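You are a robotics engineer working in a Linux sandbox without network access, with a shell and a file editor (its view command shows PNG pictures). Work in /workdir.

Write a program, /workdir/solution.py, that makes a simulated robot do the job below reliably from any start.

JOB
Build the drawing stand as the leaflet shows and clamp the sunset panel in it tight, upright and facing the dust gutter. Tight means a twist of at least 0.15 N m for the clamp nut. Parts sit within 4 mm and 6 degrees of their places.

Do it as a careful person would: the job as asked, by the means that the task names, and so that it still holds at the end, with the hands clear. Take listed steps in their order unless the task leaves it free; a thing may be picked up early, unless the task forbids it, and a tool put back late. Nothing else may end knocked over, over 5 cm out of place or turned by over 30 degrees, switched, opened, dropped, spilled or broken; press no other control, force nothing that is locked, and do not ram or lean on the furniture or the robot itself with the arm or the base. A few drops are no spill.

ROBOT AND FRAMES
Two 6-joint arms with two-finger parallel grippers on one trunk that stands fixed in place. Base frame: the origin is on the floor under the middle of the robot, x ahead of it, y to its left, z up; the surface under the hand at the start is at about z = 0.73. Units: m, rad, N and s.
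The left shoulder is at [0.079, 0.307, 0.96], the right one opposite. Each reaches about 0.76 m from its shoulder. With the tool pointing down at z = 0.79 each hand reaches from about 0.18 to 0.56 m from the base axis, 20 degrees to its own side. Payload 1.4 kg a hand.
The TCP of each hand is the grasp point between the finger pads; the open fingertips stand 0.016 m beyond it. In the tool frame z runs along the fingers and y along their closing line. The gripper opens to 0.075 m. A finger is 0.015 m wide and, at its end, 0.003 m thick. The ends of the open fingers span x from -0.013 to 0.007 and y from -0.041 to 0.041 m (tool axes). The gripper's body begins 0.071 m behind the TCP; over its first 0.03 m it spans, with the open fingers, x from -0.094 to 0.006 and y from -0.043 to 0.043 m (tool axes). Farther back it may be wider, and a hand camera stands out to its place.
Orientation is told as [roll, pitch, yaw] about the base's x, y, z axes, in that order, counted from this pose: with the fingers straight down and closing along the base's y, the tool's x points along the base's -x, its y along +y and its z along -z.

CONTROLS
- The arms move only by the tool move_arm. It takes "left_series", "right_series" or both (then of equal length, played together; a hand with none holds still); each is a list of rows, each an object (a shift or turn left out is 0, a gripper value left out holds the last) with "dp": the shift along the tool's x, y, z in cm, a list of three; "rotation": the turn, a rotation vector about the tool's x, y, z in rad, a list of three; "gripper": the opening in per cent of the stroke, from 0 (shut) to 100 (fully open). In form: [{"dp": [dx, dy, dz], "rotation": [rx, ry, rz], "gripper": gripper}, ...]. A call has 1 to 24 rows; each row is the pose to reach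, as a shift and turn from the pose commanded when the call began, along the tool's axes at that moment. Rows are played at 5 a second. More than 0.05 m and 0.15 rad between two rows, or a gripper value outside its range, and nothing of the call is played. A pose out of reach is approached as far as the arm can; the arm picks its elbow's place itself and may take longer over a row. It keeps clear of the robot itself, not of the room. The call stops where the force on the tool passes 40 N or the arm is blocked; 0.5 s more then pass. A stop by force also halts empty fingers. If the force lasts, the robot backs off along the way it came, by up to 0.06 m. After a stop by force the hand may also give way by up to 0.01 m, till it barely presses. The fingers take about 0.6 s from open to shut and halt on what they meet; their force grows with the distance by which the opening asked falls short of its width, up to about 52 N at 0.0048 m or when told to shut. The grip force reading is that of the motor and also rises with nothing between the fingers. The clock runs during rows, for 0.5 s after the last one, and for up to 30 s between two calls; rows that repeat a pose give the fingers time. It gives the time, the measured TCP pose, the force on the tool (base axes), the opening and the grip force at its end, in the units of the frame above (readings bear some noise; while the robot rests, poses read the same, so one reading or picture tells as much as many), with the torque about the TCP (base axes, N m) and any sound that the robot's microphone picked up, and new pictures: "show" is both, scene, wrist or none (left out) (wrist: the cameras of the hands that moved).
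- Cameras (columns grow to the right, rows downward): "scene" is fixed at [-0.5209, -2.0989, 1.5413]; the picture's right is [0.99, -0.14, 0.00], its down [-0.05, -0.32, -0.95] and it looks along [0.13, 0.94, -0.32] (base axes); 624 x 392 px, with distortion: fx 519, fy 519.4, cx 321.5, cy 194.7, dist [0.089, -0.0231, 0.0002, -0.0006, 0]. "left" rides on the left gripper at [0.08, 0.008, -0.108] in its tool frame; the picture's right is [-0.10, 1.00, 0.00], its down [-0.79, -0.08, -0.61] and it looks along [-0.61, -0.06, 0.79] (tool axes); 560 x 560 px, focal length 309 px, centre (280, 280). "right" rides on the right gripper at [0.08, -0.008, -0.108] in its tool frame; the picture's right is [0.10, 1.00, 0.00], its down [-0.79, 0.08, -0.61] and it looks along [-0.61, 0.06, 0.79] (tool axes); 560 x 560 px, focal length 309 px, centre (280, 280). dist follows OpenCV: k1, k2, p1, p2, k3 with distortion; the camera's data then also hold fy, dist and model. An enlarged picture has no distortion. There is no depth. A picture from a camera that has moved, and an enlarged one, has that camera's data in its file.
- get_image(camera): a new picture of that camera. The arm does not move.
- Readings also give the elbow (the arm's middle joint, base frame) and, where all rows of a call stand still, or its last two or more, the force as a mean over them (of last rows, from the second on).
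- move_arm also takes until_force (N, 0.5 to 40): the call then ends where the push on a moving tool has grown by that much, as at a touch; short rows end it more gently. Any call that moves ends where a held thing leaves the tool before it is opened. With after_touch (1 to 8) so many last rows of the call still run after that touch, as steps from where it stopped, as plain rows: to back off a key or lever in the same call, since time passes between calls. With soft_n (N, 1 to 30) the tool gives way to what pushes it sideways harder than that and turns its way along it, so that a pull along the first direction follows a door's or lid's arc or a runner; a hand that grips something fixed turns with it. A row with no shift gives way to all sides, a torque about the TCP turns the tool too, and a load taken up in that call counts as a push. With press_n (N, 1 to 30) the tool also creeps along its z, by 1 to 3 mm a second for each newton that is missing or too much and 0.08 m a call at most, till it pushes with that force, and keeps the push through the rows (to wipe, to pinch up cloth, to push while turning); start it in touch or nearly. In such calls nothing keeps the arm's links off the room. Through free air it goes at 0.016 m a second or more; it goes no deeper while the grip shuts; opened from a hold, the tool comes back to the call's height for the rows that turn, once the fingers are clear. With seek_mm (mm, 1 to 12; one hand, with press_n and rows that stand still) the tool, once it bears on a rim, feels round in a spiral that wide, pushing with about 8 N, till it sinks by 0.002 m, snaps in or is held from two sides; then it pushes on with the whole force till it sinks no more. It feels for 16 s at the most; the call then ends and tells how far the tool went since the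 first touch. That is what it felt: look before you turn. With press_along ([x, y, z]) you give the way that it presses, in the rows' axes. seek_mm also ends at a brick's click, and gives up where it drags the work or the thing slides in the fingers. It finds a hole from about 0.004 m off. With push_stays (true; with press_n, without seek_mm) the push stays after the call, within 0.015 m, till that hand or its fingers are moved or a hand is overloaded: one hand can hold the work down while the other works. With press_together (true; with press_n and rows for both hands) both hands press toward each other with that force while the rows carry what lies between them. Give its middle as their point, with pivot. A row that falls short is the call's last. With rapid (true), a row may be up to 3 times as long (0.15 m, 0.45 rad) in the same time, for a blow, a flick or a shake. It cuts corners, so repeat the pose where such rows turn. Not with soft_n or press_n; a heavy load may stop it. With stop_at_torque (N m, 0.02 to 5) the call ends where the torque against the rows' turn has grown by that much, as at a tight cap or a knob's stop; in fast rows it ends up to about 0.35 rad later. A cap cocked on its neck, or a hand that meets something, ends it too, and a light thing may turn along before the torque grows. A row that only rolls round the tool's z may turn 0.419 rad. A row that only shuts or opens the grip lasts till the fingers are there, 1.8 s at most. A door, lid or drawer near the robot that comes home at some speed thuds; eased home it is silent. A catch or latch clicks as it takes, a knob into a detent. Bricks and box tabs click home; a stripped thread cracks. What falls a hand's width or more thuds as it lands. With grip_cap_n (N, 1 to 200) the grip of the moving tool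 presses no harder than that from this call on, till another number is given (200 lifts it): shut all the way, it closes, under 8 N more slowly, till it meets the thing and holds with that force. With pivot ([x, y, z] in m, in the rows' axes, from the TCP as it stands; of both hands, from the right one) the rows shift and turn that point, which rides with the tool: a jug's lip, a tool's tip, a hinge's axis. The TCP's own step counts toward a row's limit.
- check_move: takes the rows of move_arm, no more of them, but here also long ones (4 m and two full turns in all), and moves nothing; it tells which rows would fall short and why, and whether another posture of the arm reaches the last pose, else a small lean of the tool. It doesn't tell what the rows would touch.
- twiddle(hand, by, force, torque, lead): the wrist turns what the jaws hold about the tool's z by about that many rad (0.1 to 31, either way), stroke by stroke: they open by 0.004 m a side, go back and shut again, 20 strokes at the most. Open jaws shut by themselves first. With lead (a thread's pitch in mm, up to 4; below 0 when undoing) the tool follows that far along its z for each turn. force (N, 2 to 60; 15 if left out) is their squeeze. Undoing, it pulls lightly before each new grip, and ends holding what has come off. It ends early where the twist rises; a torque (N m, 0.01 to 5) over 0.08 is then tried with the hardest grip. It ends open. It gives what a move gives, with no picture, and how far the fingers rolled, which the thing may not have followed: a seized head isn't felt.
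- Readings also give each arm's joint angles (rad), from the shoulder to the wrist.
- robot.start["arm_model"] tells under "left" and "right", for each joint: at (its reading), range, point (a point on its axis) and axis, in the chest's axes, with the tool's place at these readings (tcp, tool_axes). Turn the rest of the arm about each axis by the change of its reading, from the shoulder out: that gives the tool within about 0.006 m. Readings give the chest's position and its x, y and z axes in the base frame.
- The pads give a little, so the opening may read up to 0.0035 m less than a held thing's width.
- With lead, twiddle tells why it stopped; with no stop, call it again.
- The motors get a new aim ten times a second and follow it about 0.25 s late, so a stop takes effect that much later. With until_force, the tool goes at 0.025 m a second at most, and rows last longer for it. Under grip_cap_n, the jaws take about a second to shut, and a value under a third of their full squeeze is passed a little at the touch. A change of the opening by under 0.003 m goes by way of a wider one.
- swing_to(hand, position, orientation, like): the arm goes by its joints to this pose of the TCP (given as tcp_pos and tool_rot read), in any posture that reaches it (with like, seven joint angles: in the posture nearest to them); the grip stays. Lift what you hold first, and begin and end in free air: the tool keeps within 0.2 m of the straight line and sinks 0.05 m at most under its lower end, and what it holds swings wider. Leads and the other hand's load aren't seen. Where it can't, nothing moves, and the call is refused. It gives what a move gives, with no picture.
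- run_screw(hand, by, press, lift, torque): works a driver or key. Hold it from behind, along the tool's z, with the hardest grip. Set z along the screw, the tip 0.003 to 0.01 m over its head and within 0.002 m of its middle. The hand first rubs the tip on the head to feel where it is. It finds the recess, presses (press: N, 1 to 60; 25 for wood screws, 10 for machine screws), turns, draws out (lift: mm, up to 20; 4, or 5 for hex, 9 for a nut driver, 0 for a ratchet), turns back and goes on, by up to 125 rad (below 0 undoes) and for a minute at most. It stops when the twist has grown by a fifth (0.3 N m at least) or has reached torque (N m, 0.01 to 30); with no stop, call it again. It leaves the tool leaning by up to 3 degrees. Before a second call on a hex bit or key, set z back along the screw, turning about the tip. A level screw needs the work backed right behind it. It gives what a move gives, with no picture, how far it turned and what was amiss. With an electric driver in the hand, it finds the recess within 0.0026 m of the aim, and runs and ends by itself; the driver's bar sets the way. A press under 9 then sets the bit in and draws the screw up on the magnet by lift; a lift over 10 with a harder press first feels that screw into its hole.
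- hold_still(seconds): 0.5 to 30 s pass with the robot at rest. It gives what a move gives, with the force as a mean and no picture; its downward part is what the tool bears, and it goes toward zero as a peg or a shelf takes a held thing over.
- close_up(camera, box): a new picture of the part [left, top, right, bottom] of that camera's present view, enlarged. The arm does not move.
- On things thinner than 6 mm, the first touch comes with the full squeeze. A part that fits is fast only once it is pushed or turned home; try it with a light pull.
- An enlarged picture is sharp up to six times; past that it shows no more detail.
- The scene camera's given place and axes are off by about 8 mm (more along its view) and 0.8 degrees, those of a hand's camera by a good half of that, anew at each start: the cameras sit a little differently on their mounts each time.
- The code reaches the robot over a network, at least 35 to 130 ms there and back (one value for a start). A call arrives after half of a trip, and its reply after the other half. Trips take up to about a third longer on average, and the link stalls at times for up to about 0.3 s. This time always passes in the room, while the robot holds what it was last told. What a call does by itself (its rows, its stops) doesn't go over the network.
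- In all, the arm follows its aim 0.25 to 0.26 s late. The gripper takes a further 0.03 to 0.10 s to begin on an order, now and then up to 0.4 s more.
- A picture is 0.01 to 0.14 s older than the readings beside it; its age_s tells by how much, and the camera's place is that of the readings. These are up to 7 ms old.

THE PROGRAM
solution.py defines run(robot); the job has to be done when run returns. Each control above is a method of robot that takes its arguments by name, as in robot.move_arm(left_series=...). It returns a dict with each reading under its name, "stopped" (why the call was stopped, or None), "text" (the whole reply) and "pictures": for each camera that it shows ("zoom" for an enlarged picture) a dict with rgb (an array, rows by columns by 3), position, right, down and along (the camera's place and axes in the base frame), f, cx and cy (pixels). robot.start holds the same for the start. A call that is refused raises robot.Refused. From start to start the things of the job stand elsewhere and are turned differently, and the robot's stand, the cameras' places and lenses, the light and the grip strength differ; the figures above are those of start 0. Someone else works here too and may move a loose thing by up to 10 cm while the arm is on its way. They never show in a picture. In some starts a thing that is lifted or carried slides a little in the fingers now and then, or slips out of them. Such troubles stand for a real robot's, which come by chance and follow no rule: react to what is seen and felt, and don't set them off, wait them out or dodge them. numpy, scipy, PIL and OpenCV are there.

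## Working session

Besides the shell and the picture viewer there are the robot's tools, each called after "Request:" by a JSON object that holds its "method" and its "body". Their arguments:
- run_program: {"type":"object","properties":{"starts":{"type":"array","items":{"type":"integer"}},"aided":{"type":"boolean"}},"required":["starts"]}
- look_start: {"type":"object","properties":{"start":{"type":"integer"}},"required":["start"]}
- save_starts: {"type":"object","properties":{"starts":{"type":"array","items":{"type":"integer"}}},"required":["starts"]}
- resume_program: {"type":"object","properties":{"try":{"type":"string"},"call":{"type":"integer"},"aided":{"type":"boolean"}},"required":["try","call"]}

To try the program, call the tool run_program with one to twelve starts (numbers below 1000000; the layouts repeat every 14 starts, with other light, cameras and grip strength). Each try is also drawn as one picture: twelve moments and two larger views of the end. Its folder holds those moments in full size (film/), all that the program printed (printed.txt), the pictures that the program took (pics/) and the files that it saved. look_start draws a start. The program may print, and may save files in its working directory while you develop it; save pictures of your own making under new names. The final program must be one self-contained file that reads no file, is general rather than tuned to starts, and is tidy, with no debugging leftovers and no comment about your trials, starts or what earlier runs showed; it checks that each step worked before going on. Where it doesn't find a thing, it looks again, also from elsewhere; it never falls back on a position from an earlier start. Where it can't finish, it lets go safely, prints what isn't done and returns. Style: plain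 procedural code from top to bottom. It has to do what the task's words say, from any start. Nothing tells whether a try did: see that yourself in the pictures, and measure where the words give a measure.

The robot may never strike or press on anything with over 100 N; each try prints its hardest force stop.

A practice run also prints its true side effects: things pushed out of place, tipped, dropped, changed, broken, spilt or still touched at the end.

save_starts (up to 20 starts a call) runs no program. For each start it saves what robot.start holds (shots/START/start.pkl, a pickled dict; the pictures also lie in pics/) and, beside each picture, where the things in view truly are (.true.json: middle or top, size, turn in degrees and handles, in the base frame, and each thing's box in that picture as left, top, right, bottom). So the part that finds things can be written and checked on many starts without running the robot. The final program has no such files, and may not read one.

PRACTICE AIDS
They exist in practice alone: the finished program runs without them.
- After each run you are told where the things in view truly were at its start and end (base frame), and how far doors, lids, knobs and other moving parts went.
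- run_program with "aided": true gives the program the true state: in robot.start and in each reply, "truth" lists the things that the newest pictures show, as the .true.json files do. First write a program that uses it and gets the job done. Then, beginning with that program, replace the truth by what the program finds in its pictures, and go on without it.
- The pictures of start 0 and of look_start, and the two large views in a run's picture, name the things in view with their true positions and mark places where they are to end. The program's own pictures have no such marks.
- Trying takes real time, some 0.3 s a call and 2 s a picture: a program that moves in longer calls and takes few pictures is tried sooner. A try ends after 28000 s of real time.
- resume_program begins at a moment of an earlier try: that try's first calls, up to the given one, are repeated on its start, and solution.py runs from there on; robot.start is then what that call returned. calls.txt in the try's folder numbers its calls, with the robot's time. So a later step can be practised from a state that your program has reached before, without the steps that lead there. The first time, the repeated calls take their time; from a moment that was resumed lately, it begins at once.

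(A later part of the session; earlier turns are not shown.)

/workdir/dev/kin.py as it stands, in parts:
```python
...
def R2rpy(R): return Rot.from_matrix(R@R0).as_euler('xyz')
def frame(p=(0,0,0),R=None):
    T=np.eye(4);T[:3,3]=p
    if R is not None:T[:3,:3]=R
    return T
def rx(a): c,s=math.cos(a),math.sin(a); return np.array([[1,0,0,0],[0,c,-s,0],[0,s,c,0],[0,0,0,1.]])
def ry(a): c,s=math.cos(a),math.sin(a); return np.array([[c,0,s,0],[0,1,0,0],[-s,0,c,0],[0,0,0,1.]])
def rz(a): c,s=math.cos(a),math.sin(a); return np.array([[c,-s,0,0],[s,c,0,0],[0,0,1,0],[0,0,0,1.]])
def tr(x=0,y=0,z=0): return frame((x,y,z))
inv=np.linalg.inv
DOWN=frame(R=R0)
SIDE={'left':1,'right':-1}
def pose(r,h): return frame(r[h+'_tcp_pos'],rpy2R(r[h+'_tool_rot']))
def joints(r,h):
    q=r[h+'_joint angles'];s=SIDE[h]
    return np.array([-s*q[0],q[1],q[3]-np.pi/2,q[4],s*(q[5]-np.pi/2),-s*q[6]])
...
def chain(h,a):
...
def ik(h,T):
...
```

View /workdir/pics/a.png

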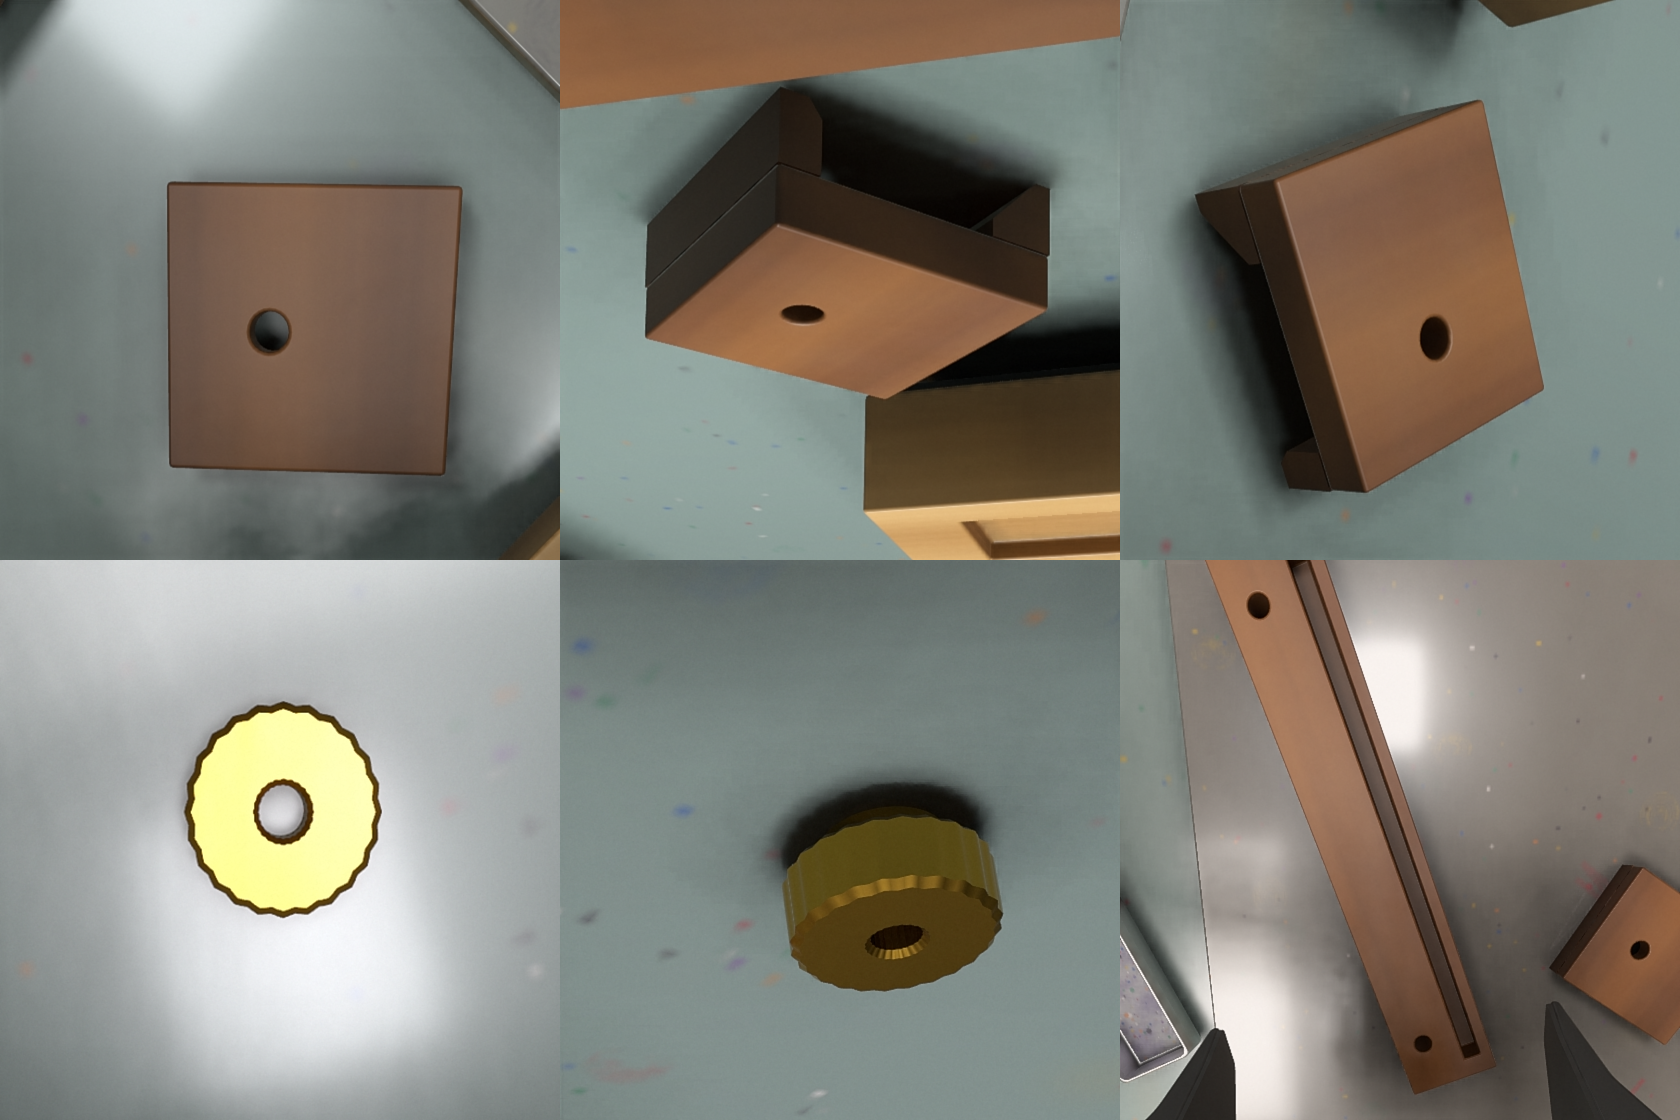

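```bash
cd /workdir; cat > dev/vis0.py <<'E'
from kin import *
import cv2
def cam_of(p): return frame(p['position'],Rot.from_matrix(np.c_[p['right'],p['down'],p['along']]).as_matrix())
def prep(p):
    im=np.sqrt(p['rgb'].astype(np.float32)+8)*22
    im=cv2.GaussianBlur(im,(0,0),.7)
    gx=cv2.Scharr(im,-1,1,0)/32;gy=cv2.Scharr(im,-1,0,1)/32
    return dict(rgb=p['rgb'],f=p['f'],c=np.array([p['cx']-.5,p['cy']-.5]),gx=gx,gy=gy,dark=cv2.dilate(cv2.morphologyEx(((p['rgb'].max(2)<75)&(np.ptp(p['rgb'],axis=2)<14)).astype(np.uint8),cv2.MORPH_OPEN,np.ones((7,7))),np.ones((9,9))))
def app(T,P): return P@T[:3,:3].T+T[:3,3]
def proj(v,P): return v['f']*P[...,:2]/P[...,2:]+v['c']
def twist(x): return frame(x[:3],Rot.from_rotvec(x[3:]).as_matrix())
def seg(a,b,n):
    a=np.array(a,float);b=np.array(b,float);t=(np.arange(n)+1)/(n+1)
    return np.c_[a+t[:,None]*(b-a),np.tile((b-a)/np.linalg.norm(b-a),(n,1)),np.zeros(n)]
def rect(x0,x1,y0,y1,z,nx,ny):
    return np.vstack([seg((x0,y,z),(x1,y,z),nx) for y in(y0,y1)]+[seg((x,y0,z),(x,y1,z),ny) for x in(x0,x1)])
def boxe(x0,x1,y0,y1,z0,z1,nx,ny,nz,bottom=True):
    return np.vstack([rect(x0,x1,y0,y1,z,nx,ny) for z in((z0,z1) if bottom else (z1,))]+[seg((x,y,z0),(x,y,z1),nz) for x in(x0,x1) for y in(y0,y1)])
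def circ(x,y,z,r,n):
    a=np.arange(n)*2*np.pi/n
    return np.c_[x+r*np.cos(a),y+r*np.sin(a),z+0*a,-np.sin(a),np.cos(a),0*a,0*a]
def cyl(x,y,z0,z1,r,n):
    s=seg((x,y,z0),(x,y,z1),n);a=s.copy();a[:,6]=r;s[:,6]=-r
    return np.vstack([a,s])
def points(E,T):
    eye=inv(T)[:3,3];P=E[:,:3].copy()
    s=np.cross(P-eye,E[:,3:6]);s/=np.linalg.norm(s,axis=1)[:,None]+1e-12
    return P+s*E[:,6:7]
def hidden(P,eye,boxes,m=-.0002):
    B=np.array(boxes).reshape(-1,3,2);d=(P-eye)[:,None,:]+1e-12
    t0=(B[:,:,0]-m-eye)/d;t1=(B[:,:,1]+m-eye)/d
    a=np.minimum(t0,t1).max(2);b=np.maximum(t0,t1).min(2)
    return ((a<b)&(a<1)&(b>0)).any(1)
def visible(v,M,T,occ=()):
    E,B=M;P=points(E,T);Pc=app(T,P);u=proj(v,Pc)
    t=proj(v,app(T,P+E[:,3:6]*1e-4))-u;ln=np.linalg.norm(t,axis=1)
    n=np.c_[-t[:,1],t[:,0]]/(ln[:,None]+1e-12)
    ok=(Pc[:,2]>.02)&(u>4).all(1)&(u<555).all(1)&~hidden(P,inv(T)[:3,3],B)&(ln*Pc[:,2]/v['f']>.25e-4)
    ui=np.clip(u,0,559).astype(int);ok&=v['dark'][ui[:,1],ui[:,0]]==0
    for B2,T2 in occ: ok&=~hidden(app(inv(T2),Pc),inv(T2)[:3,3],B2,.001)
    return np.nonzero(ok)[0],P[ok],u[ok],n[ok]
def maps(v):
    if 'maps' not in v:
        out=[]
        for k in range(12):
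            a=k*np.pi/12
            g=np.linalg.norm(v['gx']*np.cos(a)+v['gy']*np.sin(a),axis=2);h=np.linalg.norm(-v['gx']*np.sin(a)+v['gy']*np.cos(a),axis=2)
            s=np.maximum(g-1.5*h,0);out.append(cv2.GaussianBlur((s/(s+10)).astype(np.float32),(0,0),1.5))
        v['maps']=np.array(out)
    return v['maps']
def align(v,M,T,rad=30,rots=(-.06,-.04,-.02,0,.02,.04,.06),scales=(.96,1,1.04)):
    mp=maps(v);best=(-1,)
    g=np.arange(-rad,rad+1,2);du,dv=[x.ravel() for x in np.meshgrid(g,g)]
    ray=T[:3,3]/np.linalg.norm(T[:3,3])
    for r in rots:
      for s in scales:
        T1=twist(np.r_[T[:3,3]*(s-1),ray*r])@T
        _,P,u,n=visible(v,M,T1)
        k=np.round(np.arctan2(n[:,1],n[:,0])/np.pi*12).astype(int)%12
        x=(u-v['c'])/v['f']
        uu=u[:,0:1]+du*(1+x[:,0:1]**2)+dv*x[:,0:1]*x[:,1:2];vv=u[:,1:2]+dv*(1+x[:,1:2]**2)+du*x[:,0:1]*x[:,1:2]
        sc=mp[k[:,None],np.clip(vv+.5,0,559).astype(int),np.clip(uu+.5,0,559).astype(int)].mean(0)
        i=sc.argmax()
        if sc[i]>best[0]: best=(sc[i],twist(np.r_[0,0,0,-dv[i]/v['f'],du[i]/v['f'],0])@T1)
    return best[1]
def measure(v,u,n,rad):
    s=np.arange(-rad-1,rad+1.1,.5);t=np.c_[n[:,1],-n[:,0]]
    G=0;H=0
    for o in(-1.2,0,1.2):
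        q=(u[:,None]+o*t[:,None]+s[None,:,None]*n[:,None]).astype(np.float32)
        gx=cv2.remap(v['gx'],q,None,cv2.INTER_CUBIC);gy=cv2.remap(v['gy'],q,None,cv2.INTER_CUBIC)
        G=G+gx*n[:,None,0:1]+gy*n[:,None,1:2];H=H+gx*t[:,None,0:1]+gy*t[:,None,1:2]
    g=np.linalg.norm(G,axis=2)/3;h=np.linalg.norm(H,axis=2)/3
    a,b,c=g[:,:-2],g[:,1:-1],g[:,2:]
    sc=(b>=a)*(b>c)*(b>2.5)*(b>2*h[:,1:-1])*np.sqrt(b)*np.exp(-.5*(s[1:-1]/(.6*rad))**2)
    j=sc.argmax(1);i=np.arange(len(u));a,b,c=a[i,j],b[i,j],c[i,j]
    return s[1:-1][j]+.25*(a-c)/(a-2*b+c-1e-9),(sc[i,j]>0)*b/(b+6)
def jac(v,T,P,n):
    Pc=app(T,P);z=Pc[:,2]
    a=v['f']/z[:,None]*np.c_[n,-(n*Pc[:,:2]).sum(1)/z]@T[:3,:3]
    return np.c_[a,np.cross(P,a)]
def refine(v,M,T,rads=(6,4,3,2,2),occ=()):
    for rad in rads:
        idx,P,u,n=visible(v,M,T,occ);d,q=measure(v,u,n,rad);tg=u+d[:,None]*n
        for it in range(4):
            r=((tg-proj(v,app(T,P)))*n).sum(1);w=q/(1+(r/(rad*.25))**2)**2
            J=jac(v,T,P,n);H=J.T@(J*w[:,None])
            T=T@twist(np.linalg.solve(H+np.diag([1e4]*3+[1e2]*3),J.T@(w*r)))
    return T,dict(idx=idx,tg=tg,n=n,w=w,r=r,H=H,J=J,good=((abs(r)<.8)&(q>0)).mean())
def draw(v,M,T,im=None,z=1):
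    if im is None: im=cv2.resize(v['rgb'],None,fx=z,fy=z,interpolation=cv2.INTER_CUBIC)
    _,P,u,n=visible(v,M,T)
    for a in u: cv2.circle(im,tuple((((a+.5)*z-.5)*16).astype(int)),12,(0,0,255),-1,cv2.LINE_AA,4)
    return im
def rectify(v,T,x0,x1,y0,y1,res=.0002):
    X,Y=np.meshgrid(np.arange(x0,x1,res),np.arange(y1,y0,-res))
    u=proj(v,app(T,np.stack([X,Y,0*X],-1))).astype(np.float32)
    return cv2.remap(v['rgb'],u,None,cv2.INTER_CUBIC)
E
cat > /tmp/f1.py <<'E'
import sys;sys.path.insert(0,'dev')
from vis0 import *
S,log=pickle.load(open('runs/006_start1/log.pkl','rb'))
TR={t['name']:t for t in S['truth']}
out=[]
for nm,(a,b,h) in {'stand base':(.12,.065,.03),'grooved ledge':(.1,.018,.024),'head rail':(.095,.011,.022),'dust gutter':(.1,.017,.02)}.items():
    M=(boxe(-a,a,-b,b,0,h,40,20,5),[[-a,a,-b,b,0,h]])
    t=TR[nm];W=tr(*t['centre'])@rz(np.radians(t['yaw']))@tr(0,0,-t['size'][2]/2)
    first=True
    for l in log:
        if l[4]!=nm: continue
        v=prep(l[2]);T=inv(cam_of(l[2]))@W
        T=align(v,M,T);T,f=refine(v,M,T);v=prep(l[3]);T,f2=refine(v,M,T);print(nm,f['good'],f2['good'])
        if first: out.append(rectify(v,T@tr(0,0,h),-.13,.13,-b-.005,b+.005));first=False
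Image.fromarray(np.vstack(out)).save('pics/a.png')
E
python3 /tmp/f1.py
```

```text
stand base 1.0 0.9107142857142857
stand base 0.7272727272727273 0.7795275590551181
stand base 0.8270676691729323 0.9230769230769231
stand base 0.9858156028368794 1.0
stand base 0.71900826446281 0.8105263157894737
grooved ledge 0.9375 0.9285714285714286
grooved ledge 0.8051282051282052 0.7128205128205128
grooved ledge 0.8854166666666666 0.8453038674033149
grooved ledge 0.9647058823529412 0.8470588235294118
grooved ledge 0.9585492227979274 0.9264705882352942
grooved ledge 0.9692307692307692 0.9774011299435028
head rail 0.8095238095238095 0.9635036496350365
head rail 0.9649122807017544 0.875
head rail 0.7704918032786885 0.6910112359550562
head rail 0.882051282051282 0.9333333333333333
head rail 0.6256410256410256 0.5692307692307692
dust gutter 0.8227848101265823 0.9734513274336283
dust gutter 0.6521739130434783 0.5823529411764706
dust gutter 0.7538461538461538 0.7282051282051282
dust gutter 0.7076923076923077 0.6684491978609626
dust gutter 0.6411764705882353 0.9270833333333334
```

View /workdir/pics/a.png

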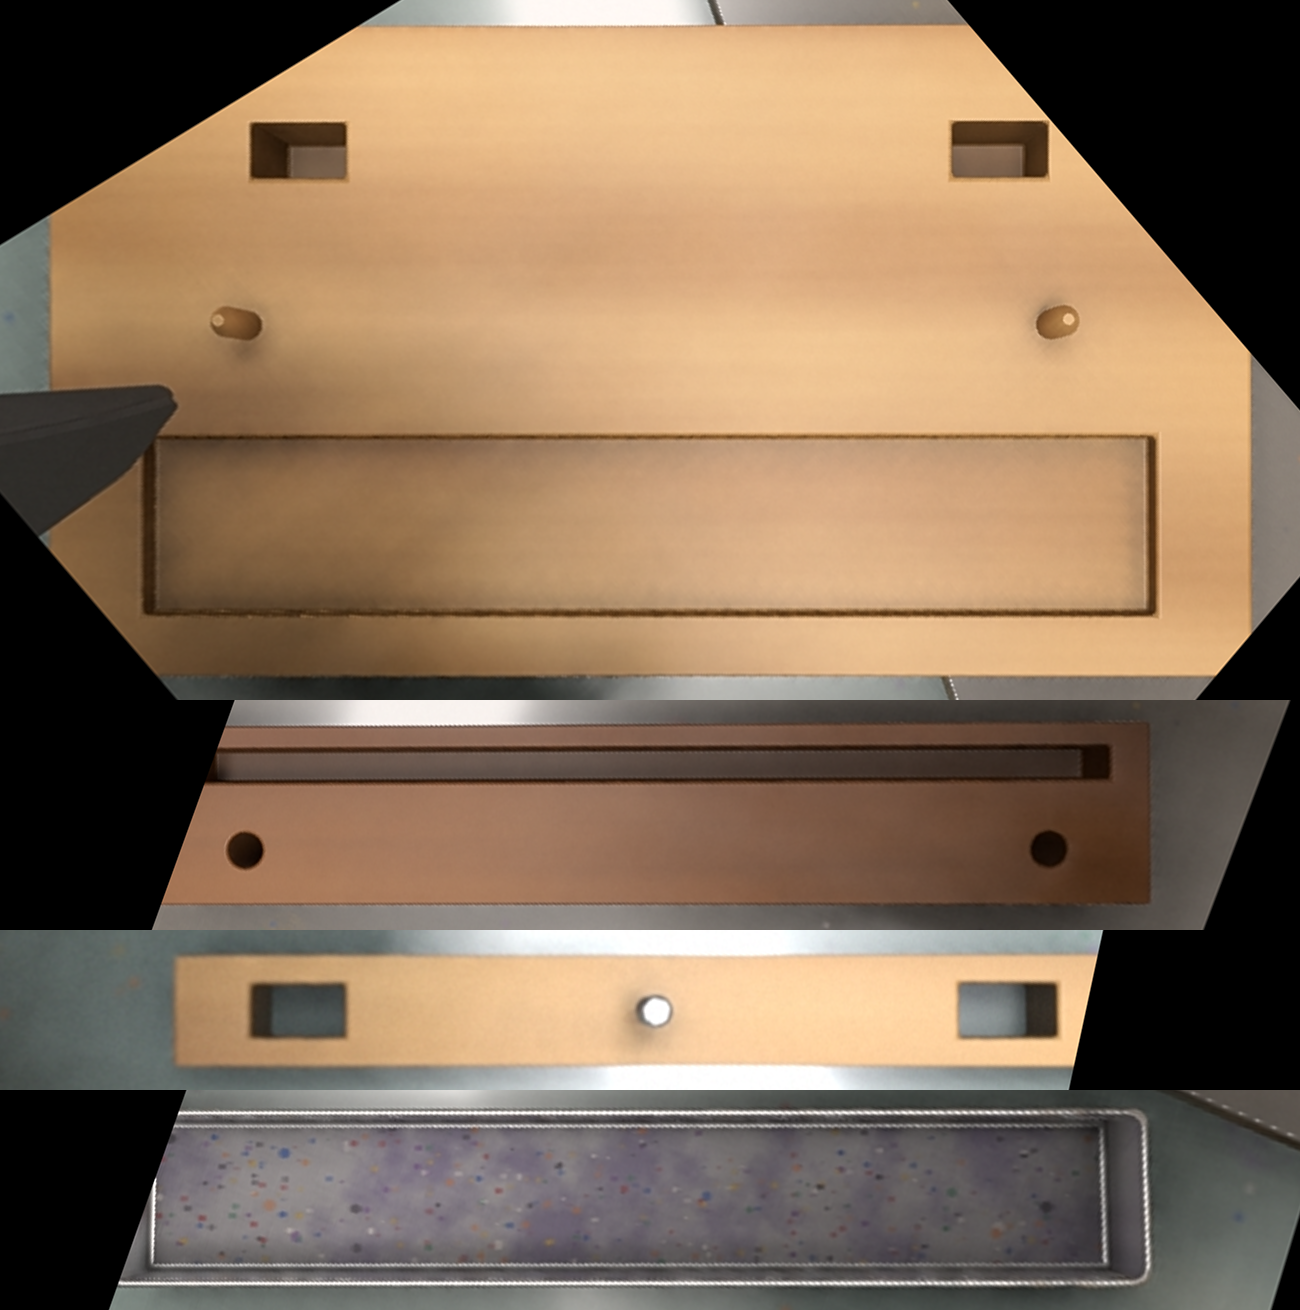

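```bash
cd /workdir; cat > dev/models0.py <<'E'
from vis0 import *
def carve(box,holes):
    xs=sorted({box[0],box[1],*[h[i] for h in holes for i in(0,1)]});ys=sorted({box[2],box[3],*[h[i] for h in holes for i in(2,3)]})
    out=[]
    for x0,x1 in zip(xs,xs[1:]):
        for y0,y1 in zip(ys,ys[1:]):
            z=min([box[5]]+[h[4] for h in holes if h[0]<(x0+x1)/2<h[1] and h[2]<(y0+y1)/2<h[3]])
            if z>box[4]: out.append([x0,x1,y0,y1,box[4],z])
    return out
def base(a=120,b=65,h=30,mx=70,my=40,ma=9.6,mb=5.6,ra=101,ry_=-35,rb=17.8,rd=6,px=80,py=5,pr=3):
    a,b,h,mx,my,ma,mb,ra,ry_,rb,rd,px,py,pr=np.array([a,b,h,mx,my,ma,mb,ra,ry_,rb,rd,px,py,pr])/1e3
    H=[[s*mx-ma,s*mx+ma,my-mb,my+mb,.008] for s in(-1,1)]+[[-ra,ra,ry_-rb,ry_+rb,h-rd]]
    E=[boxe(-a,a,-b,b,0,h,40,24,6)]+[rect(*q[:4],h,6,4) for q in H[:2]]+[rect(*H[2][:4],z,30,6) for z in(h,h-rd)]+[cyl(s*px,py,h,h+.01,pr,4) for s in(-1,1)]
    return np.vstack(E),carve([-a,a,-b,b,0,h],H)
def ledge(a=100,b=18,h=24,ga=92,gy=10,gb=3.6,gd=15,hx=80,hy=-7,hr=3.6):
    a,b,h,ga,gy,gb,gd,hx,hy,hr=np.array([a,b,h,ga,gy,gb,gd,hx,hy,hr])/1e3
    H=[-ga,ga,gy-gb,gy+gb,h-gd]
    return np.vstack([boxe(-a,a,-b,b,0,h,40,8,5),rect(*H[:4],h,36,2),rect(*H,0,3)]+[circ(s*hx,hy,h,hr,12) for s in(-1,1)]),carve([-a,a,-b,b,0,h],[H])
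def rail(a=95,b=11,h=22,mx=70,ma=9.6,mb=5.6,r=3):
    a,b,h,mx,ma,mb,r=np.array([a,b,h,mx,ma,mb,r])/1e3
    H=[[s*mx-ma,s*mx+ma,-mb,mb,0] for s in(-1,1)]
    return np.vstack([boxe(-a,a,-b,b,0,h,40,6,6),cyl(0,0,h,.045,r,8)]+[rect(*q[:4],h,6,4) for q in H]),carve([-a,a,-b,b,0,h],H)
def post(a=13,b=9,l=75,ta=9,tb=5,e=95,ch=1.5):
    a,b,l,ta,tb,e,ch=np.array([a,b,l,ta,tb,e,ch])/1e3
    E=[boxe(-a,a,-b,b,-l,l,7,5,32)]
    for s in(-1,1):
        E+=[seg((x,y,s*l),(x,y,s*(e-ch)),5) for x in(-ta,ta) for y in(-tb,tb)]+[rect(ch-ta,ta-ch,ch-tb,tb-ch,s*e,5,2)]
    return np.vstack(E),[[-a,a,-b,b,-l,l],[-ta,ta,-tb,tb,ch-e,e-ch],[ch-ta,ta-ch,ch-tb,tb-ch,-e,e]]
def clamp(a=25,b=26.5,h=22,hy=8,hr=3.7,t=10):
    a,b,h,hy,hr,t=np.array([a,b,h,hy,hr,t])/1e3
    E=[boxe(-a,a,-b,b,0,h,14,14,6,False),rect(-a,a,-b,b,0,14,0),circ(0,hy,h,hr,14)]+[seg((x,-.01,h-t),(x,.018,h-t),8) for x in(-a,a)]
    return np.vstack(E),[[-a,a,-b,b,h-t,h],[-a,a,-b,-b+.003,0,h],[-a,a,b-.005,b,0,h]]
def nut(r=13.7,r2=12.9,hr=4.3,z0=4,h=14):
    r,r2,hr,z0,h=np.array([r,r2,hr,z0,h])/1e3
    return np.vstack([circ(0,0,h,r2,24),circ(0,0,h,hr,12),circ(0,0,z0,r,24),cyl(0,0,z0,h,r,4)]),[[-.0128*np.cos(a),.0128*np.cos(a),-.0128*np.sin(a),.0128*np.sin(a),z0,h] for a in np.radians([15,30,45,60,75])]
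def gutter(a=100,b=17,h=20):
    a,b,h=np.array([a,b,h])/1e3
    return boxe(-a,a,-b,b,0,h,40,6,4),[[-a,a,-b,b,0,h]]
E
cat > /tmp/f2.py <<'E'
import sys,inspect;sys.path.insert(0,'dev')
from models0 import *
ims=[]
for run,nm,fn,fixed in [(1,'stand base',base,'a'),(1,'grooved ledge',ledge,'a'),(1,'head rail',rail,'a'),(1,'stand post',post,'e'),(11,'panel clamp',clamp,'a')]:
    S,log=pickle.load(open(f'runs/006_start{run}/log.pkl','rb'))
    TR={t['name']:t for t in S['truth']}
    D={k:float(p.default) for k,p in inspect.signature(fn).parameters.items()};K=[k for k in D if k!=fixed]
    t=TR[nm];W=tr(*t['centre'])@rz(np.radians(t['yaw']))@(tr(0,0,-t['size'][2]/2) if fn!=post else rx(np.pi/2))
    V=[];M=fn()
    for l in log:
        if l[4]!=nm: continue
        v=prep(l[2]);T=inv(cam_of(l[2]))@W
        T=align(v,M,T);T,f=refine(v,M,T);v=prep(l[3])
        if fn==clamp: v['dark']*=0
        T,f2=refine(v,M,T);V.append([v,T])
    for it in range(12):
        M=fn(**D);A=np.eye(len(K))*.3;b=np.zeros(len(K));gs=[]
        for q in V:
            v,T=q;rad=(8 if it<4 else 4 if it<8 else 2)*(2 if fn==clamp else 1);T,f=refine(v,M,T,(rad,));q[1]=T;gs.append(round(f['good'],2))
            u0=proj(v,app(T,points(M[0],T)))[f['idx']]
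            Jd=np.array([((proj(v,app(T,points(fn(**{**D,k:D[k]+.01})[0],T)))[f['idx']]-u0)*f['n']).sum(1)/.01 for k in K]).T
            J=f['J'];w=f['w'][:,None];Jr=Jd-J@np.linalg.solve(f['H'],J.T@(w*Jd))
            A+=Jr.T@(w*Jr);b+=Jr.T@(w[:,0]*f['r'])
        for k,x in zip(K,np.linalg.solve(A,b)): D[k]+=x
    print(nm,np.array(gs),{k:round(float(x),2) for k,x in D.items()})
E
python3 /tmp/f2.py
```

```text
stand base [0.9  0.8  0.93 0.98 0.97] {'a': 120.0, 'b': 64.84, 'h': 30.41, 'mx': 70.03, 'my': 40.05, 'ma': 9.55, 'mb': 5.52, 'ra': 101.08, 'ry_': -34.91, 'rb': 18.03, 'rd': 4.51, 'px': 80.07, 'py': 5.03, 'pr': 2.94}
grooved ledge [0.96 0.95 0.63 0.99 0.95 0.96] {'a': 100.0, 'b': 17.96, 'h': 23.27, 'ga': 92.22, 'gy': 10.05, 'gb': 3.53, 'gd': 15.69, 'hx': 80.05, 'hy': -6.99, 'hr': 3.57}
head rail [0.93 0.9  0.88 0.92 0.9 ] {'a': 95.0, 'b': 10.94, 'h': 21.58, 'mx': 70.38, 'ma': 9.46, 'mb': 5.38, 'r': 2.83}
stand post [0.82 0.59 0.39 0.89 0.98 0.94] {'a': 12.81, 'b': 8.45, 'l': 74.9, 'ta': 9.12, 'tb': 5.02, 'e': 95.0, 'ch': 1.6}
panel clamp [0.93 0.91 0.93] {'a': 25.0, 'b': 26.51, 'h': 22.26, 'hy': 7.66, 'hr': 3.7, 't': 9.71}
```

```bash
cd /workdir; sed -i 's/rb=17.8,rd=6/rb=18,rd=4.5/; s/ga=92,gy=10,gb=3.6,gd=15/ga=92.2,gy=10,gb=3.55,gd=15.5/; s/hy=8,hr=3.7/hy=7.6,hr=3.7/; s/ma=9.6,mb=5.6/ma=9.5,mb=5.5/' dev/models0.py; cat > /tmp/f3.py <<'E'
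import sys;sys.path.insert(0,'dev')
from models0 import *
np.set_printoptions(precision=2,suppress=True,linewidth=170)
M=base();out={}
for run in[2,1]:
    S,log=pickle.load(open(f'runs/005_start{run}/log.pkl','rb'))
    t={t['name']:t for t in S['truth']}['stand base'];W=tr(*t['centre'])@rz(np.radians(t['yaw']))@tr(0,0,-t['size'][2]/2)
    D=[]
    for h,r,p in log:
        v=prep(p);T=inv(cam_of(p))@W;T=align(v,M,T,40);T,f=refine(v,M,T)
        sd=np.sqrt(np.diag(inv(f['H'])))*.3
        D.append((h,joints(r,h),pose(r,h),cam_of(p),T,f['good'],f['H'],r))
        if run==2:
            C=W@inv(T);Tt=C@inv(cam_of(p))@pose(r,h)
            print(h[0],round(f['good'],2),joints(r,h),(Tt[:3,3]-pose(r,h)[:3,3])*1e3,np.degrees(Rot.from_matrix(Tt[:3,:3]@pose(r,h)[:3,:3].T).as_rotvec()),r[h+'_force'])
    out[run]=(W,D)
pickle.dump(out,open('/tmp/cal.pkl','wb'))
E
time python3 /tmp/f3.py | awk 'NR%2==0'
```

```text
l 0.85 [-1.01 -0.68  1.02  0.58  0.35  1.53] [-4.7  -6.95  7.95] [-0.3  -2.93  1.51] [0.2, -0.9, 1.6]
l 0.86 [-0.77  0.1   0.22  0.87  0.22  0.26] [-1.49 -9.33  3.22] [ 0.34 -3.19  1.01] [-2.1, 1.6, -0.1]
l 0.96 [-0.57  0.46 -0.46  1.39 -0.03  0.59] [-1.12 -9.79  2.08] [ 1.42 -3.02  0.65] [-1.9, 0.8, 0.2]
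l 0.86 [-0.64  0.28  0.12  0.86  0.09  0.23] [-0.93 -8.71  1.84] [ 0.8  -3.02  0.9 ] [-0.1, -0.5, -0.1]
l 0.99 [-0.34  0.58 -0.31  1.19 -0.2  -0.52] [ 2.21 -4.73 -1.15] [ 1.74 -2.74  0.58] [-1.4, 0.5, -0.3]
l 0.93 [-0.5   0.26 -0.1   1.22  0.06 -1.72] [ 2.2  -3.69  1.38] [ 0.72 -3.28  0.46] [2.4, -1.2, 1.5]
l 0.94 [-0.36  0.12  0.34  0.81 -0.1  -1.68] [ 3.23 -1.53  2.05] [ 1.14 -2.71  0.81] [-1.8, 0.6, -0.9]
l 0.86 [-0.5   0.25  0.03  1.11 -0.16  1.89] [-0.28 -4.54  3.75] [ 1.86 -2.74  0.73] [2.2, -0.7, 1.1]
l 0.88 [-0.5   0.46 -0.17  1.08  0.01 -0.49] [ 1.69 -6.75  0.21] [ 1.14 -3.09  0.63] [-2.3, 0.9, -0.6]
l 0.87 [-0.2   0.4  -0.1   1.09 -0.36 -0.34] [ 1.31 -3.46 -1.15] [ 1.88 -2.51  0.8 ] [-2.7, 1.5, -1.1]
l 0.89 [-0.72  0.15  0.26  0.81  0.12  0.74] [-3.13 -7.84  2.74] [ 0.57 -3.21  1.  ] [1.1, -0.3, 0.1]
l 0.89 [-0.61  0.61 -0.38  1.3   0.21 -1.51] [ 2.83 -5.95  0.31] [ 0.51 -3.36  0.09] [-0.2, -0.4, 0.5]
l 0.96 [-0.4   0.65 -0.42  1.3  -0.06 -1.19] [ 2.95 -3.48 -2.34] [ 1.37 -3.16  0.32] [-1.5, 1.3, -0.5]
l 0.87 [-0.69  0.49 -0.43  1.42  0.05  1.52] [ 1.67 -9.45  2.71] [ 1.23 -2.27  0.32] [-1.6, 1.5, -0.4]
l 0.85 [-0.62  0.56 -0.42  1.38 -0.02  1.59] [-0.49 -9.1   2.33] [ 1.72 -2.81  0.14] [-2.3, 1.0, -0.4]
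r 0.82 [ 0.88  0.49 -0.52  1.31 -0.21  1.37] [ 14.56 -18.75 -10.3 ] [-4.7   4.05 -0.37] [-1.7, -2.5, -1.2]
r 0.83 [ 0.76 -0.14  0.5   0.64 -0.06  1.82] [ 15.78 -20.89 -18.48] [-3.67  4.81  0.06] [1.6, 1.9, 1.0]
r 0.77 [ 1.03  0.57 -0.56  1.33 -0.19 -1.41] [  1.22 -23.19 -14.46] [-5.33  3.26 -0.31] [2.0, 2.9, 1.6]
r 0.64 [ 0.98  0.81 -0.79  1.32 -0.3   0.3 ] [  5.71 -10.49 -20.22] [-5.55  0.56 -0.65] [-3.6, -4.5, -1.5]
r 0.51 [ 0.94  0.26  0.17  0.72 -0.1  -1.78] [ 11.05 -15.06 -18.4 ] [-4.34  6.25  0.15] [-1.7, -2.1, 0.1]
r 0.9 [ 0.77  0.45 -0.36  1.19 -0.08  1.5 ] [ 13.55 -17.99 -10.79] [-4.17  4.7  -0.36] [0.4, 1.3, 1.1]
r 0.88 [ 0.64  0.56 -0.5   1.19  0.14  0.62] [10.86 -9.69 -4.49] [-3.75  5.74 -0.48] [-2.5, -1.6, -1.9]
r 0.6 [ 1.12  0.56 -0.52  1.25 -0.42  0.18] [  6.79  -8.39 -29.1 ] [-6.02 -0.63 -0.35] [-2.0, -3.7, -1.6]
r 0.95 [0.44 0.17 0.42 0.45 0.37 1.21] [13.47 -9.25 -8.94] [-2.37  6.33 -0.12] [-2.3, 0.0, 0.0]
r 0.55 [ 1.09  0.07  0.32  0.7  -0.26 -1.44] [ 13.54 -14.97 -17.09] [-4.92  4.9   0.02] [1.3, 1.1, 0.6]
r 0.88 [ 1.15  0.62 -0.31  1.   -0.46 -0.54] [  9.09 -21.03 -13.93] [-5.65  2.7  -0.21] [1.0, 2.1, 0.6]
r 0.49 [ 0.9   0.12  0.43  0.45 -0.04 -1.29] [  8.31  -4.8  -15.69] [-6.7   6.52 -0.19] [0.5, 1.8, -0.5]
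r 0.76 [0.52 0.22 0.04 0.95 0.23 1.87] [ 11.82 -17.   -14.39] [-2.61  5.65 -0.32] [1.9, 0.5, 0.3]
r 0.54 [ 0.92  0.49 -0.37  1.21 -0.27  1.91] [  2.39 -11.82  10.7 ] [-4.55  4.06 -0.26] [-1.9, -2.1, -0.8]
r 0.38 [ 1.01  0.27  0.19  0.72 -0.19 -1.76] [  7.47  -4.12 -10.64] [-8.35  4.97 -1.04] [1.9, 2.0, -0.6]
real	1m15.772s
user	1m14.585s
sys	0m1.289s
```

```bash
cd /workdir; sed -i 's/T=align(v,M,T,40);T,f=refine(v,M,T)/T=align(v,M,T,70,(-.04,0,.04),(.93,1));T=align(v,M,T,10);T,f=refine(v,M,T,(10,8,6,4,3,2,2))/' /tmp/f3.py; python3 /tmp/f3.py >/dev/null; cat > /tmp/f4.py <<'E'
import sys;sys.path.insert(0,'dev')
from models0 import *
from scipy.optimize import least_squares
np.set_printoptions(precision=2,suppress=True,linewidth=170)
out=pickle.load(open('/tmp/cal.pkl','rb'))
def log6(T): return np.r_[T[:3,3],Rot.from_matrix(T[:3,:3]).as_rotvec()]
AX=[2,1,1,1,2,0]
def grav(h,a):
    F=chain(h,a);ms=[(1,1.4,(0,0,.13)),(2,1.0,(.12,0,.05)),(3,.47,(.06,0,0)),(4,.4,(.02,0,0)),(5,.6,(.08,0,-.02))]
    tq=np.zeros(6)
    for k,m,c in ms:
        p=app(F[k],np.array(c))
        for j in range(k+1): tq[j]+=np.cross(p-F[j][:3,3],[0,0,-9.8*m])@F[j][:3,AX[j]]
    return tq
for run,(W,D) in out.items():
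  for h in SIDE:
    d=[x for x in D if x[0]==h and x[5]>.8]
    G=[grav(h,x[1]) for x in d]
    for mode in[0,1,2]:
        def errs(x):
            e=[]
            for q,g in zip(d,G):
                a=ik(h,q[2])[0]
                F=chain(h,a)
                fr=np.array([np.cross(F[-1][:3,3]-F[j][:3,3],q[7][h+'_force'])@F[j][:3,AX[j]]+np.array(q[7][h+'_moment'])@F[j][:3,AX[j]] for j in range(6)])
                C=chain(h,a+x[:6]+(mode>0)*x[18:24]*g+(mode>1)*x[24:30]*fr)[-1]@inv(q[2])@q[3]@twist(x[6:12])
                e.append(log6(inv(q[4])@inv(C)@W@twist(x[12:18])))
            return np.array(e)
        L=[np.linalg.cholesky(inv(inv(q[6])*.5+np.diag([1e-4]*3+[1e-3]*3)**2)).T for q in d]
        sg=np.r_[[.05]*6,[.005]*3,[.01]*3,[.0005]*3,[.001 if run==2 else .1]*2,.005,[.02]*12]
        r=least_squares(lambda x:np.r_[np.concatenate([l@e for l,e in zip(L,errs(x))]),x/sg],np.zeros(30),loss='soft_l1',x_scale=sg,max_nfev=12)
        e=errs(r.x);x=r.x
        print(run,h,len(d),mode,'cost %.0f'%r.cost,'rms',e[:,:3].std(0)*1e3,np.degrees(e[:,3:].std(0)),'\n    off',np.degrees(x[:6]),'cam',x[6:9]*1e3,np.degrees(x[9:12]),'obj',x[12:15]*1e3,'sag',np.degrees(x[18:24]),np.degrees(x[24:]) if mode>1 else '')
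E
time python3 /tmp/f4.py
```

```text
2 left 29 0 cost 554 rms [1.12 0.56 1.06] [0.36 0.37 0.15] 
    off [-1.35  0.3  -0.31 -1.29  2.58 -1.45] cam [-1.37  1.51 -1.05] [-0.07 -0.04 -0.06] obj [ 0.   -0.04  0.  ] sag [0. 0. 0. 0. 0. 0.] 
2 left 29 1 cost 414 rms [0.84 0.55 0.53] [0.33 0.41 0.14] 
    off [-1.25 -0.81  0.42 -2.01  2.42 -1.31] cam [-1.17  2.81 -2.12] [-0.03 -0.08 -0.09] obj [ 0.01 -0.05 -0.01] sag [ 0.    0.1   0.02  0.16  0.03 -0.01] 
2 left 29 2 cost 559 rms [0.97 0.75 0.81] [0.38 0.62 0.15] 
    off [-1.47 -1.42  0.06 -2.33  2.67 -1.56] cam [-1.21  2.22 -2.08] [-0.05 -0.04 -0.06] obj [ 0.01 -0.04 -0.01] sag [-0.    0.13  0.17  0.09  0.28  0.01] [ 0.11 -0.16  0.11 -0.11  0.18 -0.04]
2 right 23 0 cost 1480 rms [3.76 2.79 3.01] [0.88 0.4  0.27] 
    off [-2.29  0.6   1.51  2.48  0.38 -1.74] cam [3.36 2.34 2.2 ] [-0.23  0.32  0.04] obj [ 0.    0.02 -0.01] sag [0. 0. 0. 0. 0. 0.] 
2 right 23 1 cost 1531 rms [4.25 2.96 2.53] [0.92 0.56 0.31] 
    off [-2.41  0.63  0.33  1.37  0.21 -2.15] cam [3.52 1.78 3.  ] [-0.17  0.35  0.03] obj [-0.    0.03 -0.01] sag [ 0.   -0.06  0.42  0.18 -0.23 -0.01] 
2 right 23 2 cost 2709 rms [5.85 4.77 5.66] [0.55 0.55 0.27] 
    off [-1.28  0.19  0.55  0.81 -0.51 -0.52] cam [0.6  0.53 0.44] [-0.05  0.07  0.  ] obj [ 0.    0.01 -0.  ] sag [ 0.   -0.05  0.51  0.09 -0.03 -0.  ] [-0.02  0.03 -0.04 -0.02 -0.01  0.  ]
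1 left 26 0 cost 412 rms [1.02 0.91 0.85] [0.58 0.5  0.16] 
    off [-1.98  1.12 -0.78 -1.83  1.88  0.41] cam [ 2.86 -1.76 -4.76] [0.15 0.14 0.02] obj [ 0.05 -0.01  0.  ] sag [0. 0. 0. 0. 0. 0.] 
1 left 26 1 cost 956 rms [2.87 2.58 1.22] [0.6  0.46 0.17] 
    off [-1.45  0.32 -0.08 -1.02  1.45  0.88] cam [ 2.19 -1.2  -0.62] [0.1  0.15 0.08] obj [-0.    0.01  0.  ] sag [-0.    0.09 -0.22 -0.09  0.05  0.  ] 
1 left 26 2 cost 1333 rms [3.94 2.87 2.1 ] [0.65 0.51 0.2 ] 
    off [-1.34  0.08 -0.12 -0.6   1.27  0.91] cam [ 1.92 -0.61 -0.34] [0.05 0.13 0.08] obj [0. 0. 0.] sag [-0.    0.17 -0.3  -0.11  0.04  0.  ] [-0.1   0.   -0.19 -0.11 -0.01 -0.  ]
1 right 25 0 cost 750 rms [1.88 1.35 1.64] [0.48 0.6  0.16] 
    off [ 1.13  0.56 -0.8  -1.17 -0.48  3.99] cam [1.2  4.08 0.37] [-0.35 -0.03  0.13] obj [0.03 0.02 0.  ] sag [0. 0. 0. 0. 0. 0.] 
1 right 25 1 cost 730 rms [1.95 1.91 1.73] [0.53 0.55 0.18] 
    off [ 0.83  0.24 -0.34 -0.85 -0.1   3.85] cam [1.85 3.16 1.03] [-0.29  0.04  0.15] obj [0.02 0.   0.  ] sag [-0.    0.02 -0.12  0.15  0.3   0.01] 
1 right 25 2 cost 1999 rms [4.33 3.16 2.67] [0.85 0.48 0.16] 
    off [ 0.01  0.37 -0.28 -0.85  0.44  1.58] cam [1.15 0.6  0.58] [-0.06  0.06  0.08] obj [ 0. -0.  0.] sag [ 0.   -0.02 -0.13  0.05  0.06  0.  ] [-0.04 -0.01 -0.05 -0.05  0.01 -0.  ]
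real	0m36.945s
user	0m36.:00s
sys	0m0.068s
```

```bash
cd /workdir; python3 - <<'E'
s=open('/tmp/f4.py').read()
a=s.index("        r=least_squares");b=s.index("        print(run")
s=s[:a]+'''        fun=lambda x:np.concatenate([l@e for l,e in zip(L,errs(x))])
        x=np.zeros(30)
        for it in range(4):
            r0=fun(x);J=np.array([(fun(x+1e-6*np.eye(30)[k])-r0)/1e-6 for k in range(30)]).T;dx=0*x
            for k in range(6):
                rr=r0+J@dx;w=np.repeat(1/(1+(rr.reshape(-1,6)**2).mean(1)/9),6) if it else 1+0*rr
                dx=-np.linalg.solve(J.T@(w[:,None]*J)+np.diag(1/sg**2),J.T@(w*r0)+x/sg**2)
            x=x+dx
        e=errs(x);cost=np.median((fun(x).reshape(-1,6)**2).mean(1));e=np.median(abs(e),0)*1.5
'''+s[b:].replace("'cost %.0f'%r.cost","'cost %.2f'%cost").replace("e[:,:3].std(0)","e[:3]").replace("e[:,3:].std(0)","e[3:]")
open('/tmp/f4.py','w').write(s)
E
time python3 /tmp/f4.py
```

```text
2 left 29 0 cost 6.42 rms [0.76 0.68 0.41] [0.36 0.16 0.15] 
    off [-1.17  0.53 -0.07 -2.18  2.35 -0.56] cam [-1.71  1.88 -0.13] [ 0.12 -0.18  0.16] obj [-1.23 -4.16 -2.5 ] sag [0. 0. 0. 0. 0. 0.] 
2 left 29 1 cost 5.59 rms [0.84 0.43 0.42] [0.46 0.17 0.14] 
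    off [-1.16 -0.87 -0.36 -2.35  2.32 -0.6 ] cam [-1.23  3.82 -1.66] [ 0.16 -0.24  0.18] obj [-0.2  -1.63  0.18] sag [ 0.    0.1   0.21 -0.11 -0.05 -1.6 ] 
2 left 29 2 cost 4.11 rms [0.69 0.44 0.51] [0.36 0.17 0.14] 
    off [-1.15 -0.85 -0.53 -2.3   2.31 -0.52] cam [-1.12  3.47 -1.75] [ 0.09 -0.22  0.06] obj [-0.19 -1.54  0.1 ] sag [ 0.    0.1   0.24 -0.15 -0.3  -1.71] [-0.09 -0.02 -0.01  0.    1.06  0.03]
2 right 23 0 cost 9.84 rms [0.83 0.64 0.86] [0.56 0.42 0.2 ] 
    off [-2.66 -0.43  1.18  4.76  0.91 -0.64] cam [6.54 1.3  9.42] [ 0.11  0.02 -0.25] obj [-7.5   6.   -0.19] sag [0. 0. 0. 0. 0. 0.] 
2 right 23 1 cost 9.82 rms [0.75 0.73 0.86] [0.48 0.51 0.18] 
    off [-2.58  1.73 -0.36  4.9   0.84 -0.67] cam [ 6.88  0.85 10.56] [ 0.16 -0.01 -0.21] obj [-2.54  2.41 -1.85] sag [ 0.   -0.11 -0.    0.15 -1.   -2.75] 
2 right 23 2 cost 8.89 rms [0.76 0.43 0.74] [0.39 0.52 0.17] 
    off [-2.6   1.65  0.13  4.96  0.86 -0.43] cam [ 6.56 -0.01 10.77] [ 0.1   0.08 -0.27] obj [-2.53  2.44 -1.99] sag [ 0.   -0.09 -0.14  0.56 -0.81 -2.04] [-0.07 -0.08 -0.   -0.01  0.73  0.72]
1 left 26 0 cost 4.85 rms [0.41 0.61 0.59] [0.24 0.29 0.12] 
    off [-1.95  0.53 -0.51 -2.51  1.88  1.65] cam [ 2.34 -5.81 -3.03] [-0.04  0.12 -0.23] obj [ 5.29 -1.97 -0.65] sag [0. 0. 0. 0. 0. 0.] 
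1 left 26 1 cost 3.86 rms [0.32 0.5  0.51] [0.22 0.33 0.09] 
    off [-1.96 -0.28 -0.22 -2.33  1.88  1.82] cam [ 2.18 -4.8  -3.93] [ 0.    0.14 -0.3 ] obj [ 1.4  -0.12 -0.49] sag [0.   0.08 0.02 0.11 0.9  0.15] 
1 left 26 2 cost 2.98 rms [0.24 0.45 0.61] [0.21 0.33 0.09] 
    off [-1.94 -0.34  0.17 -2.33  1.87  1.82] cam [ 2.25 -5.01 -3.74] [ 0.02  0.12 -0.29] obj [ 1.41 -0.12 -0.54] sag [ 0.    0.08 -0.05  0.2   0.91  0.74] [ 0.17 -0.05 -0.01  0.01 -0.01  0.01]
1 right 25 0 cost 5.44 rms [0.64 0.46 0.32] [0.26 0.39 0.14] 
    off [ 1.03  0.83 -0.49 -2.52 -0.42  3.67] cam [3.61 4.4  0.76] [-0.29 -0.16 -0.16] obj [ 3.85  8.8  -2.32] sag [0. 0. 0. 0. 0. 0.] 
1 right 25 1 cost 5.07 rms [0.7  0.53 0.34] [0.35 0.26 0.14] 
    off [ 1.06 -1.13 -0.66 -2.44 -0.43  3.61] cam [ 3.71  6.96 -1.31] [-0.2  -0.19 -0.12] obj [ 1.19  2.41 -0.32] sag [ 0.    0.15  0.25 -0.02  0.98  0.16] 
1 right 25 2 cost 5.27 rms [0.87 0.51 0.31] [0.32 0.25 0.13] 
    off [ 1.07 -1.12 -0.33 -2.49 -0.44  3.76] cam [ 3.37  6.74 -1.47] [-0.24 -0.1  -0.2 ] obj [ 1.17  2.39 -0.38] sag [ 0.    0.15  0.2  -0.02  0.91  0.43] [-0.09  0.11 -0.04  0.03  0.46  0.15]
real	0m21.395s
user	0m21.486s
sys	0m0.080s
```

```bash
cd /workdir
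cat dev/kin.py > solution.py; cat >> solution.py <<'E'
def row(D,g=None):
    r={'dp':(D[:3,3]*100).tolist(),'rotation':Rot.from_matrix(D[:3,:3]).as_rotvec().tolist()}
    if g is not None: r['gripper']=g
    return r
def run(robot):
    np.set_printoptions(precision=2,suppress=True,linewidth=170)
    log=[]
    def swing(h,T):
        return robot.swing_to(hand=h,position=T[:3,3].tolist(),orientation=R2rpy(T[:3,:3]).tolist())
    def shot(h,tag):
        r=robot.hold_still(seconds=.5);log.append((h,r,robot.get_image(camera=h)['pictures'][h],tag))
    swing('left',tr(.34,.12,.97)@rz(-1.2)@ry(-1.25)@DOWN)
    for yaw in [.37,.37+np.pi/2,.37-np.pi/2]:
        swing('right',tr(.40,-.08,.86)@rz(yaw)@tr(-.044)@DOWN)
        for g in [100,0]:
            robot.move_arm(right_series=[{'gripper':g}]);shot('left',(yaw,g))
    for g in [0,20,40,60,80,100]:
        robot.move_arm(right_series=[{'gripper':g}]);shot('right',g)
    swing('left',tr(.25,.08,.9)@ry(.5)@DOWN);shot('left','plat')
    swing('left',tr(.25,.1,.95)@rz(-2.2)@DOWN);shot('left','plat')
    swing('left',tr(.25,.4,.95)@DOWN)
    T=tr(.3,-.08,.85)@DOWN
    r=swing('right',T);r=robot.hold_still(seconds=1)
    def rep(r): 
        E=inv(T)@pose(r,'right');print('  cmd',(T[:3,3]-[.3,-.08,.85])*1e3,'err',(pose(r,'right')[:3,3]-T[:3,3])*1e3,np.degrees(Rot.from_matrix(E[:3,:3]).as_rotvec()),r['right_force'],r['time_s'])
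    rep(r)
    for d in [(.0005,0,0)]*4+[(-.0005,0,0)]*4+[(0,.001,0)]*2+[(0,-.001,0)]*2+[(0,0,-.001)]*2+[(0,0,-.02),(0,0,0),(0,0,.02),(.03,0,0),(0,0,0),(-.03,0,0),(0,0,0)]:
        T2=tr(*d)@T;r=robot.move_arm(right_series=[row(inv(T)@T2)]);T=T2;rep(r)
    r=robot.hold_still(seconds=2);rep(r)
    print(r['text'])
    pickle.dump((robot.start,log),open('log.pkl','wb'))
E
```

```text
(no output)
```

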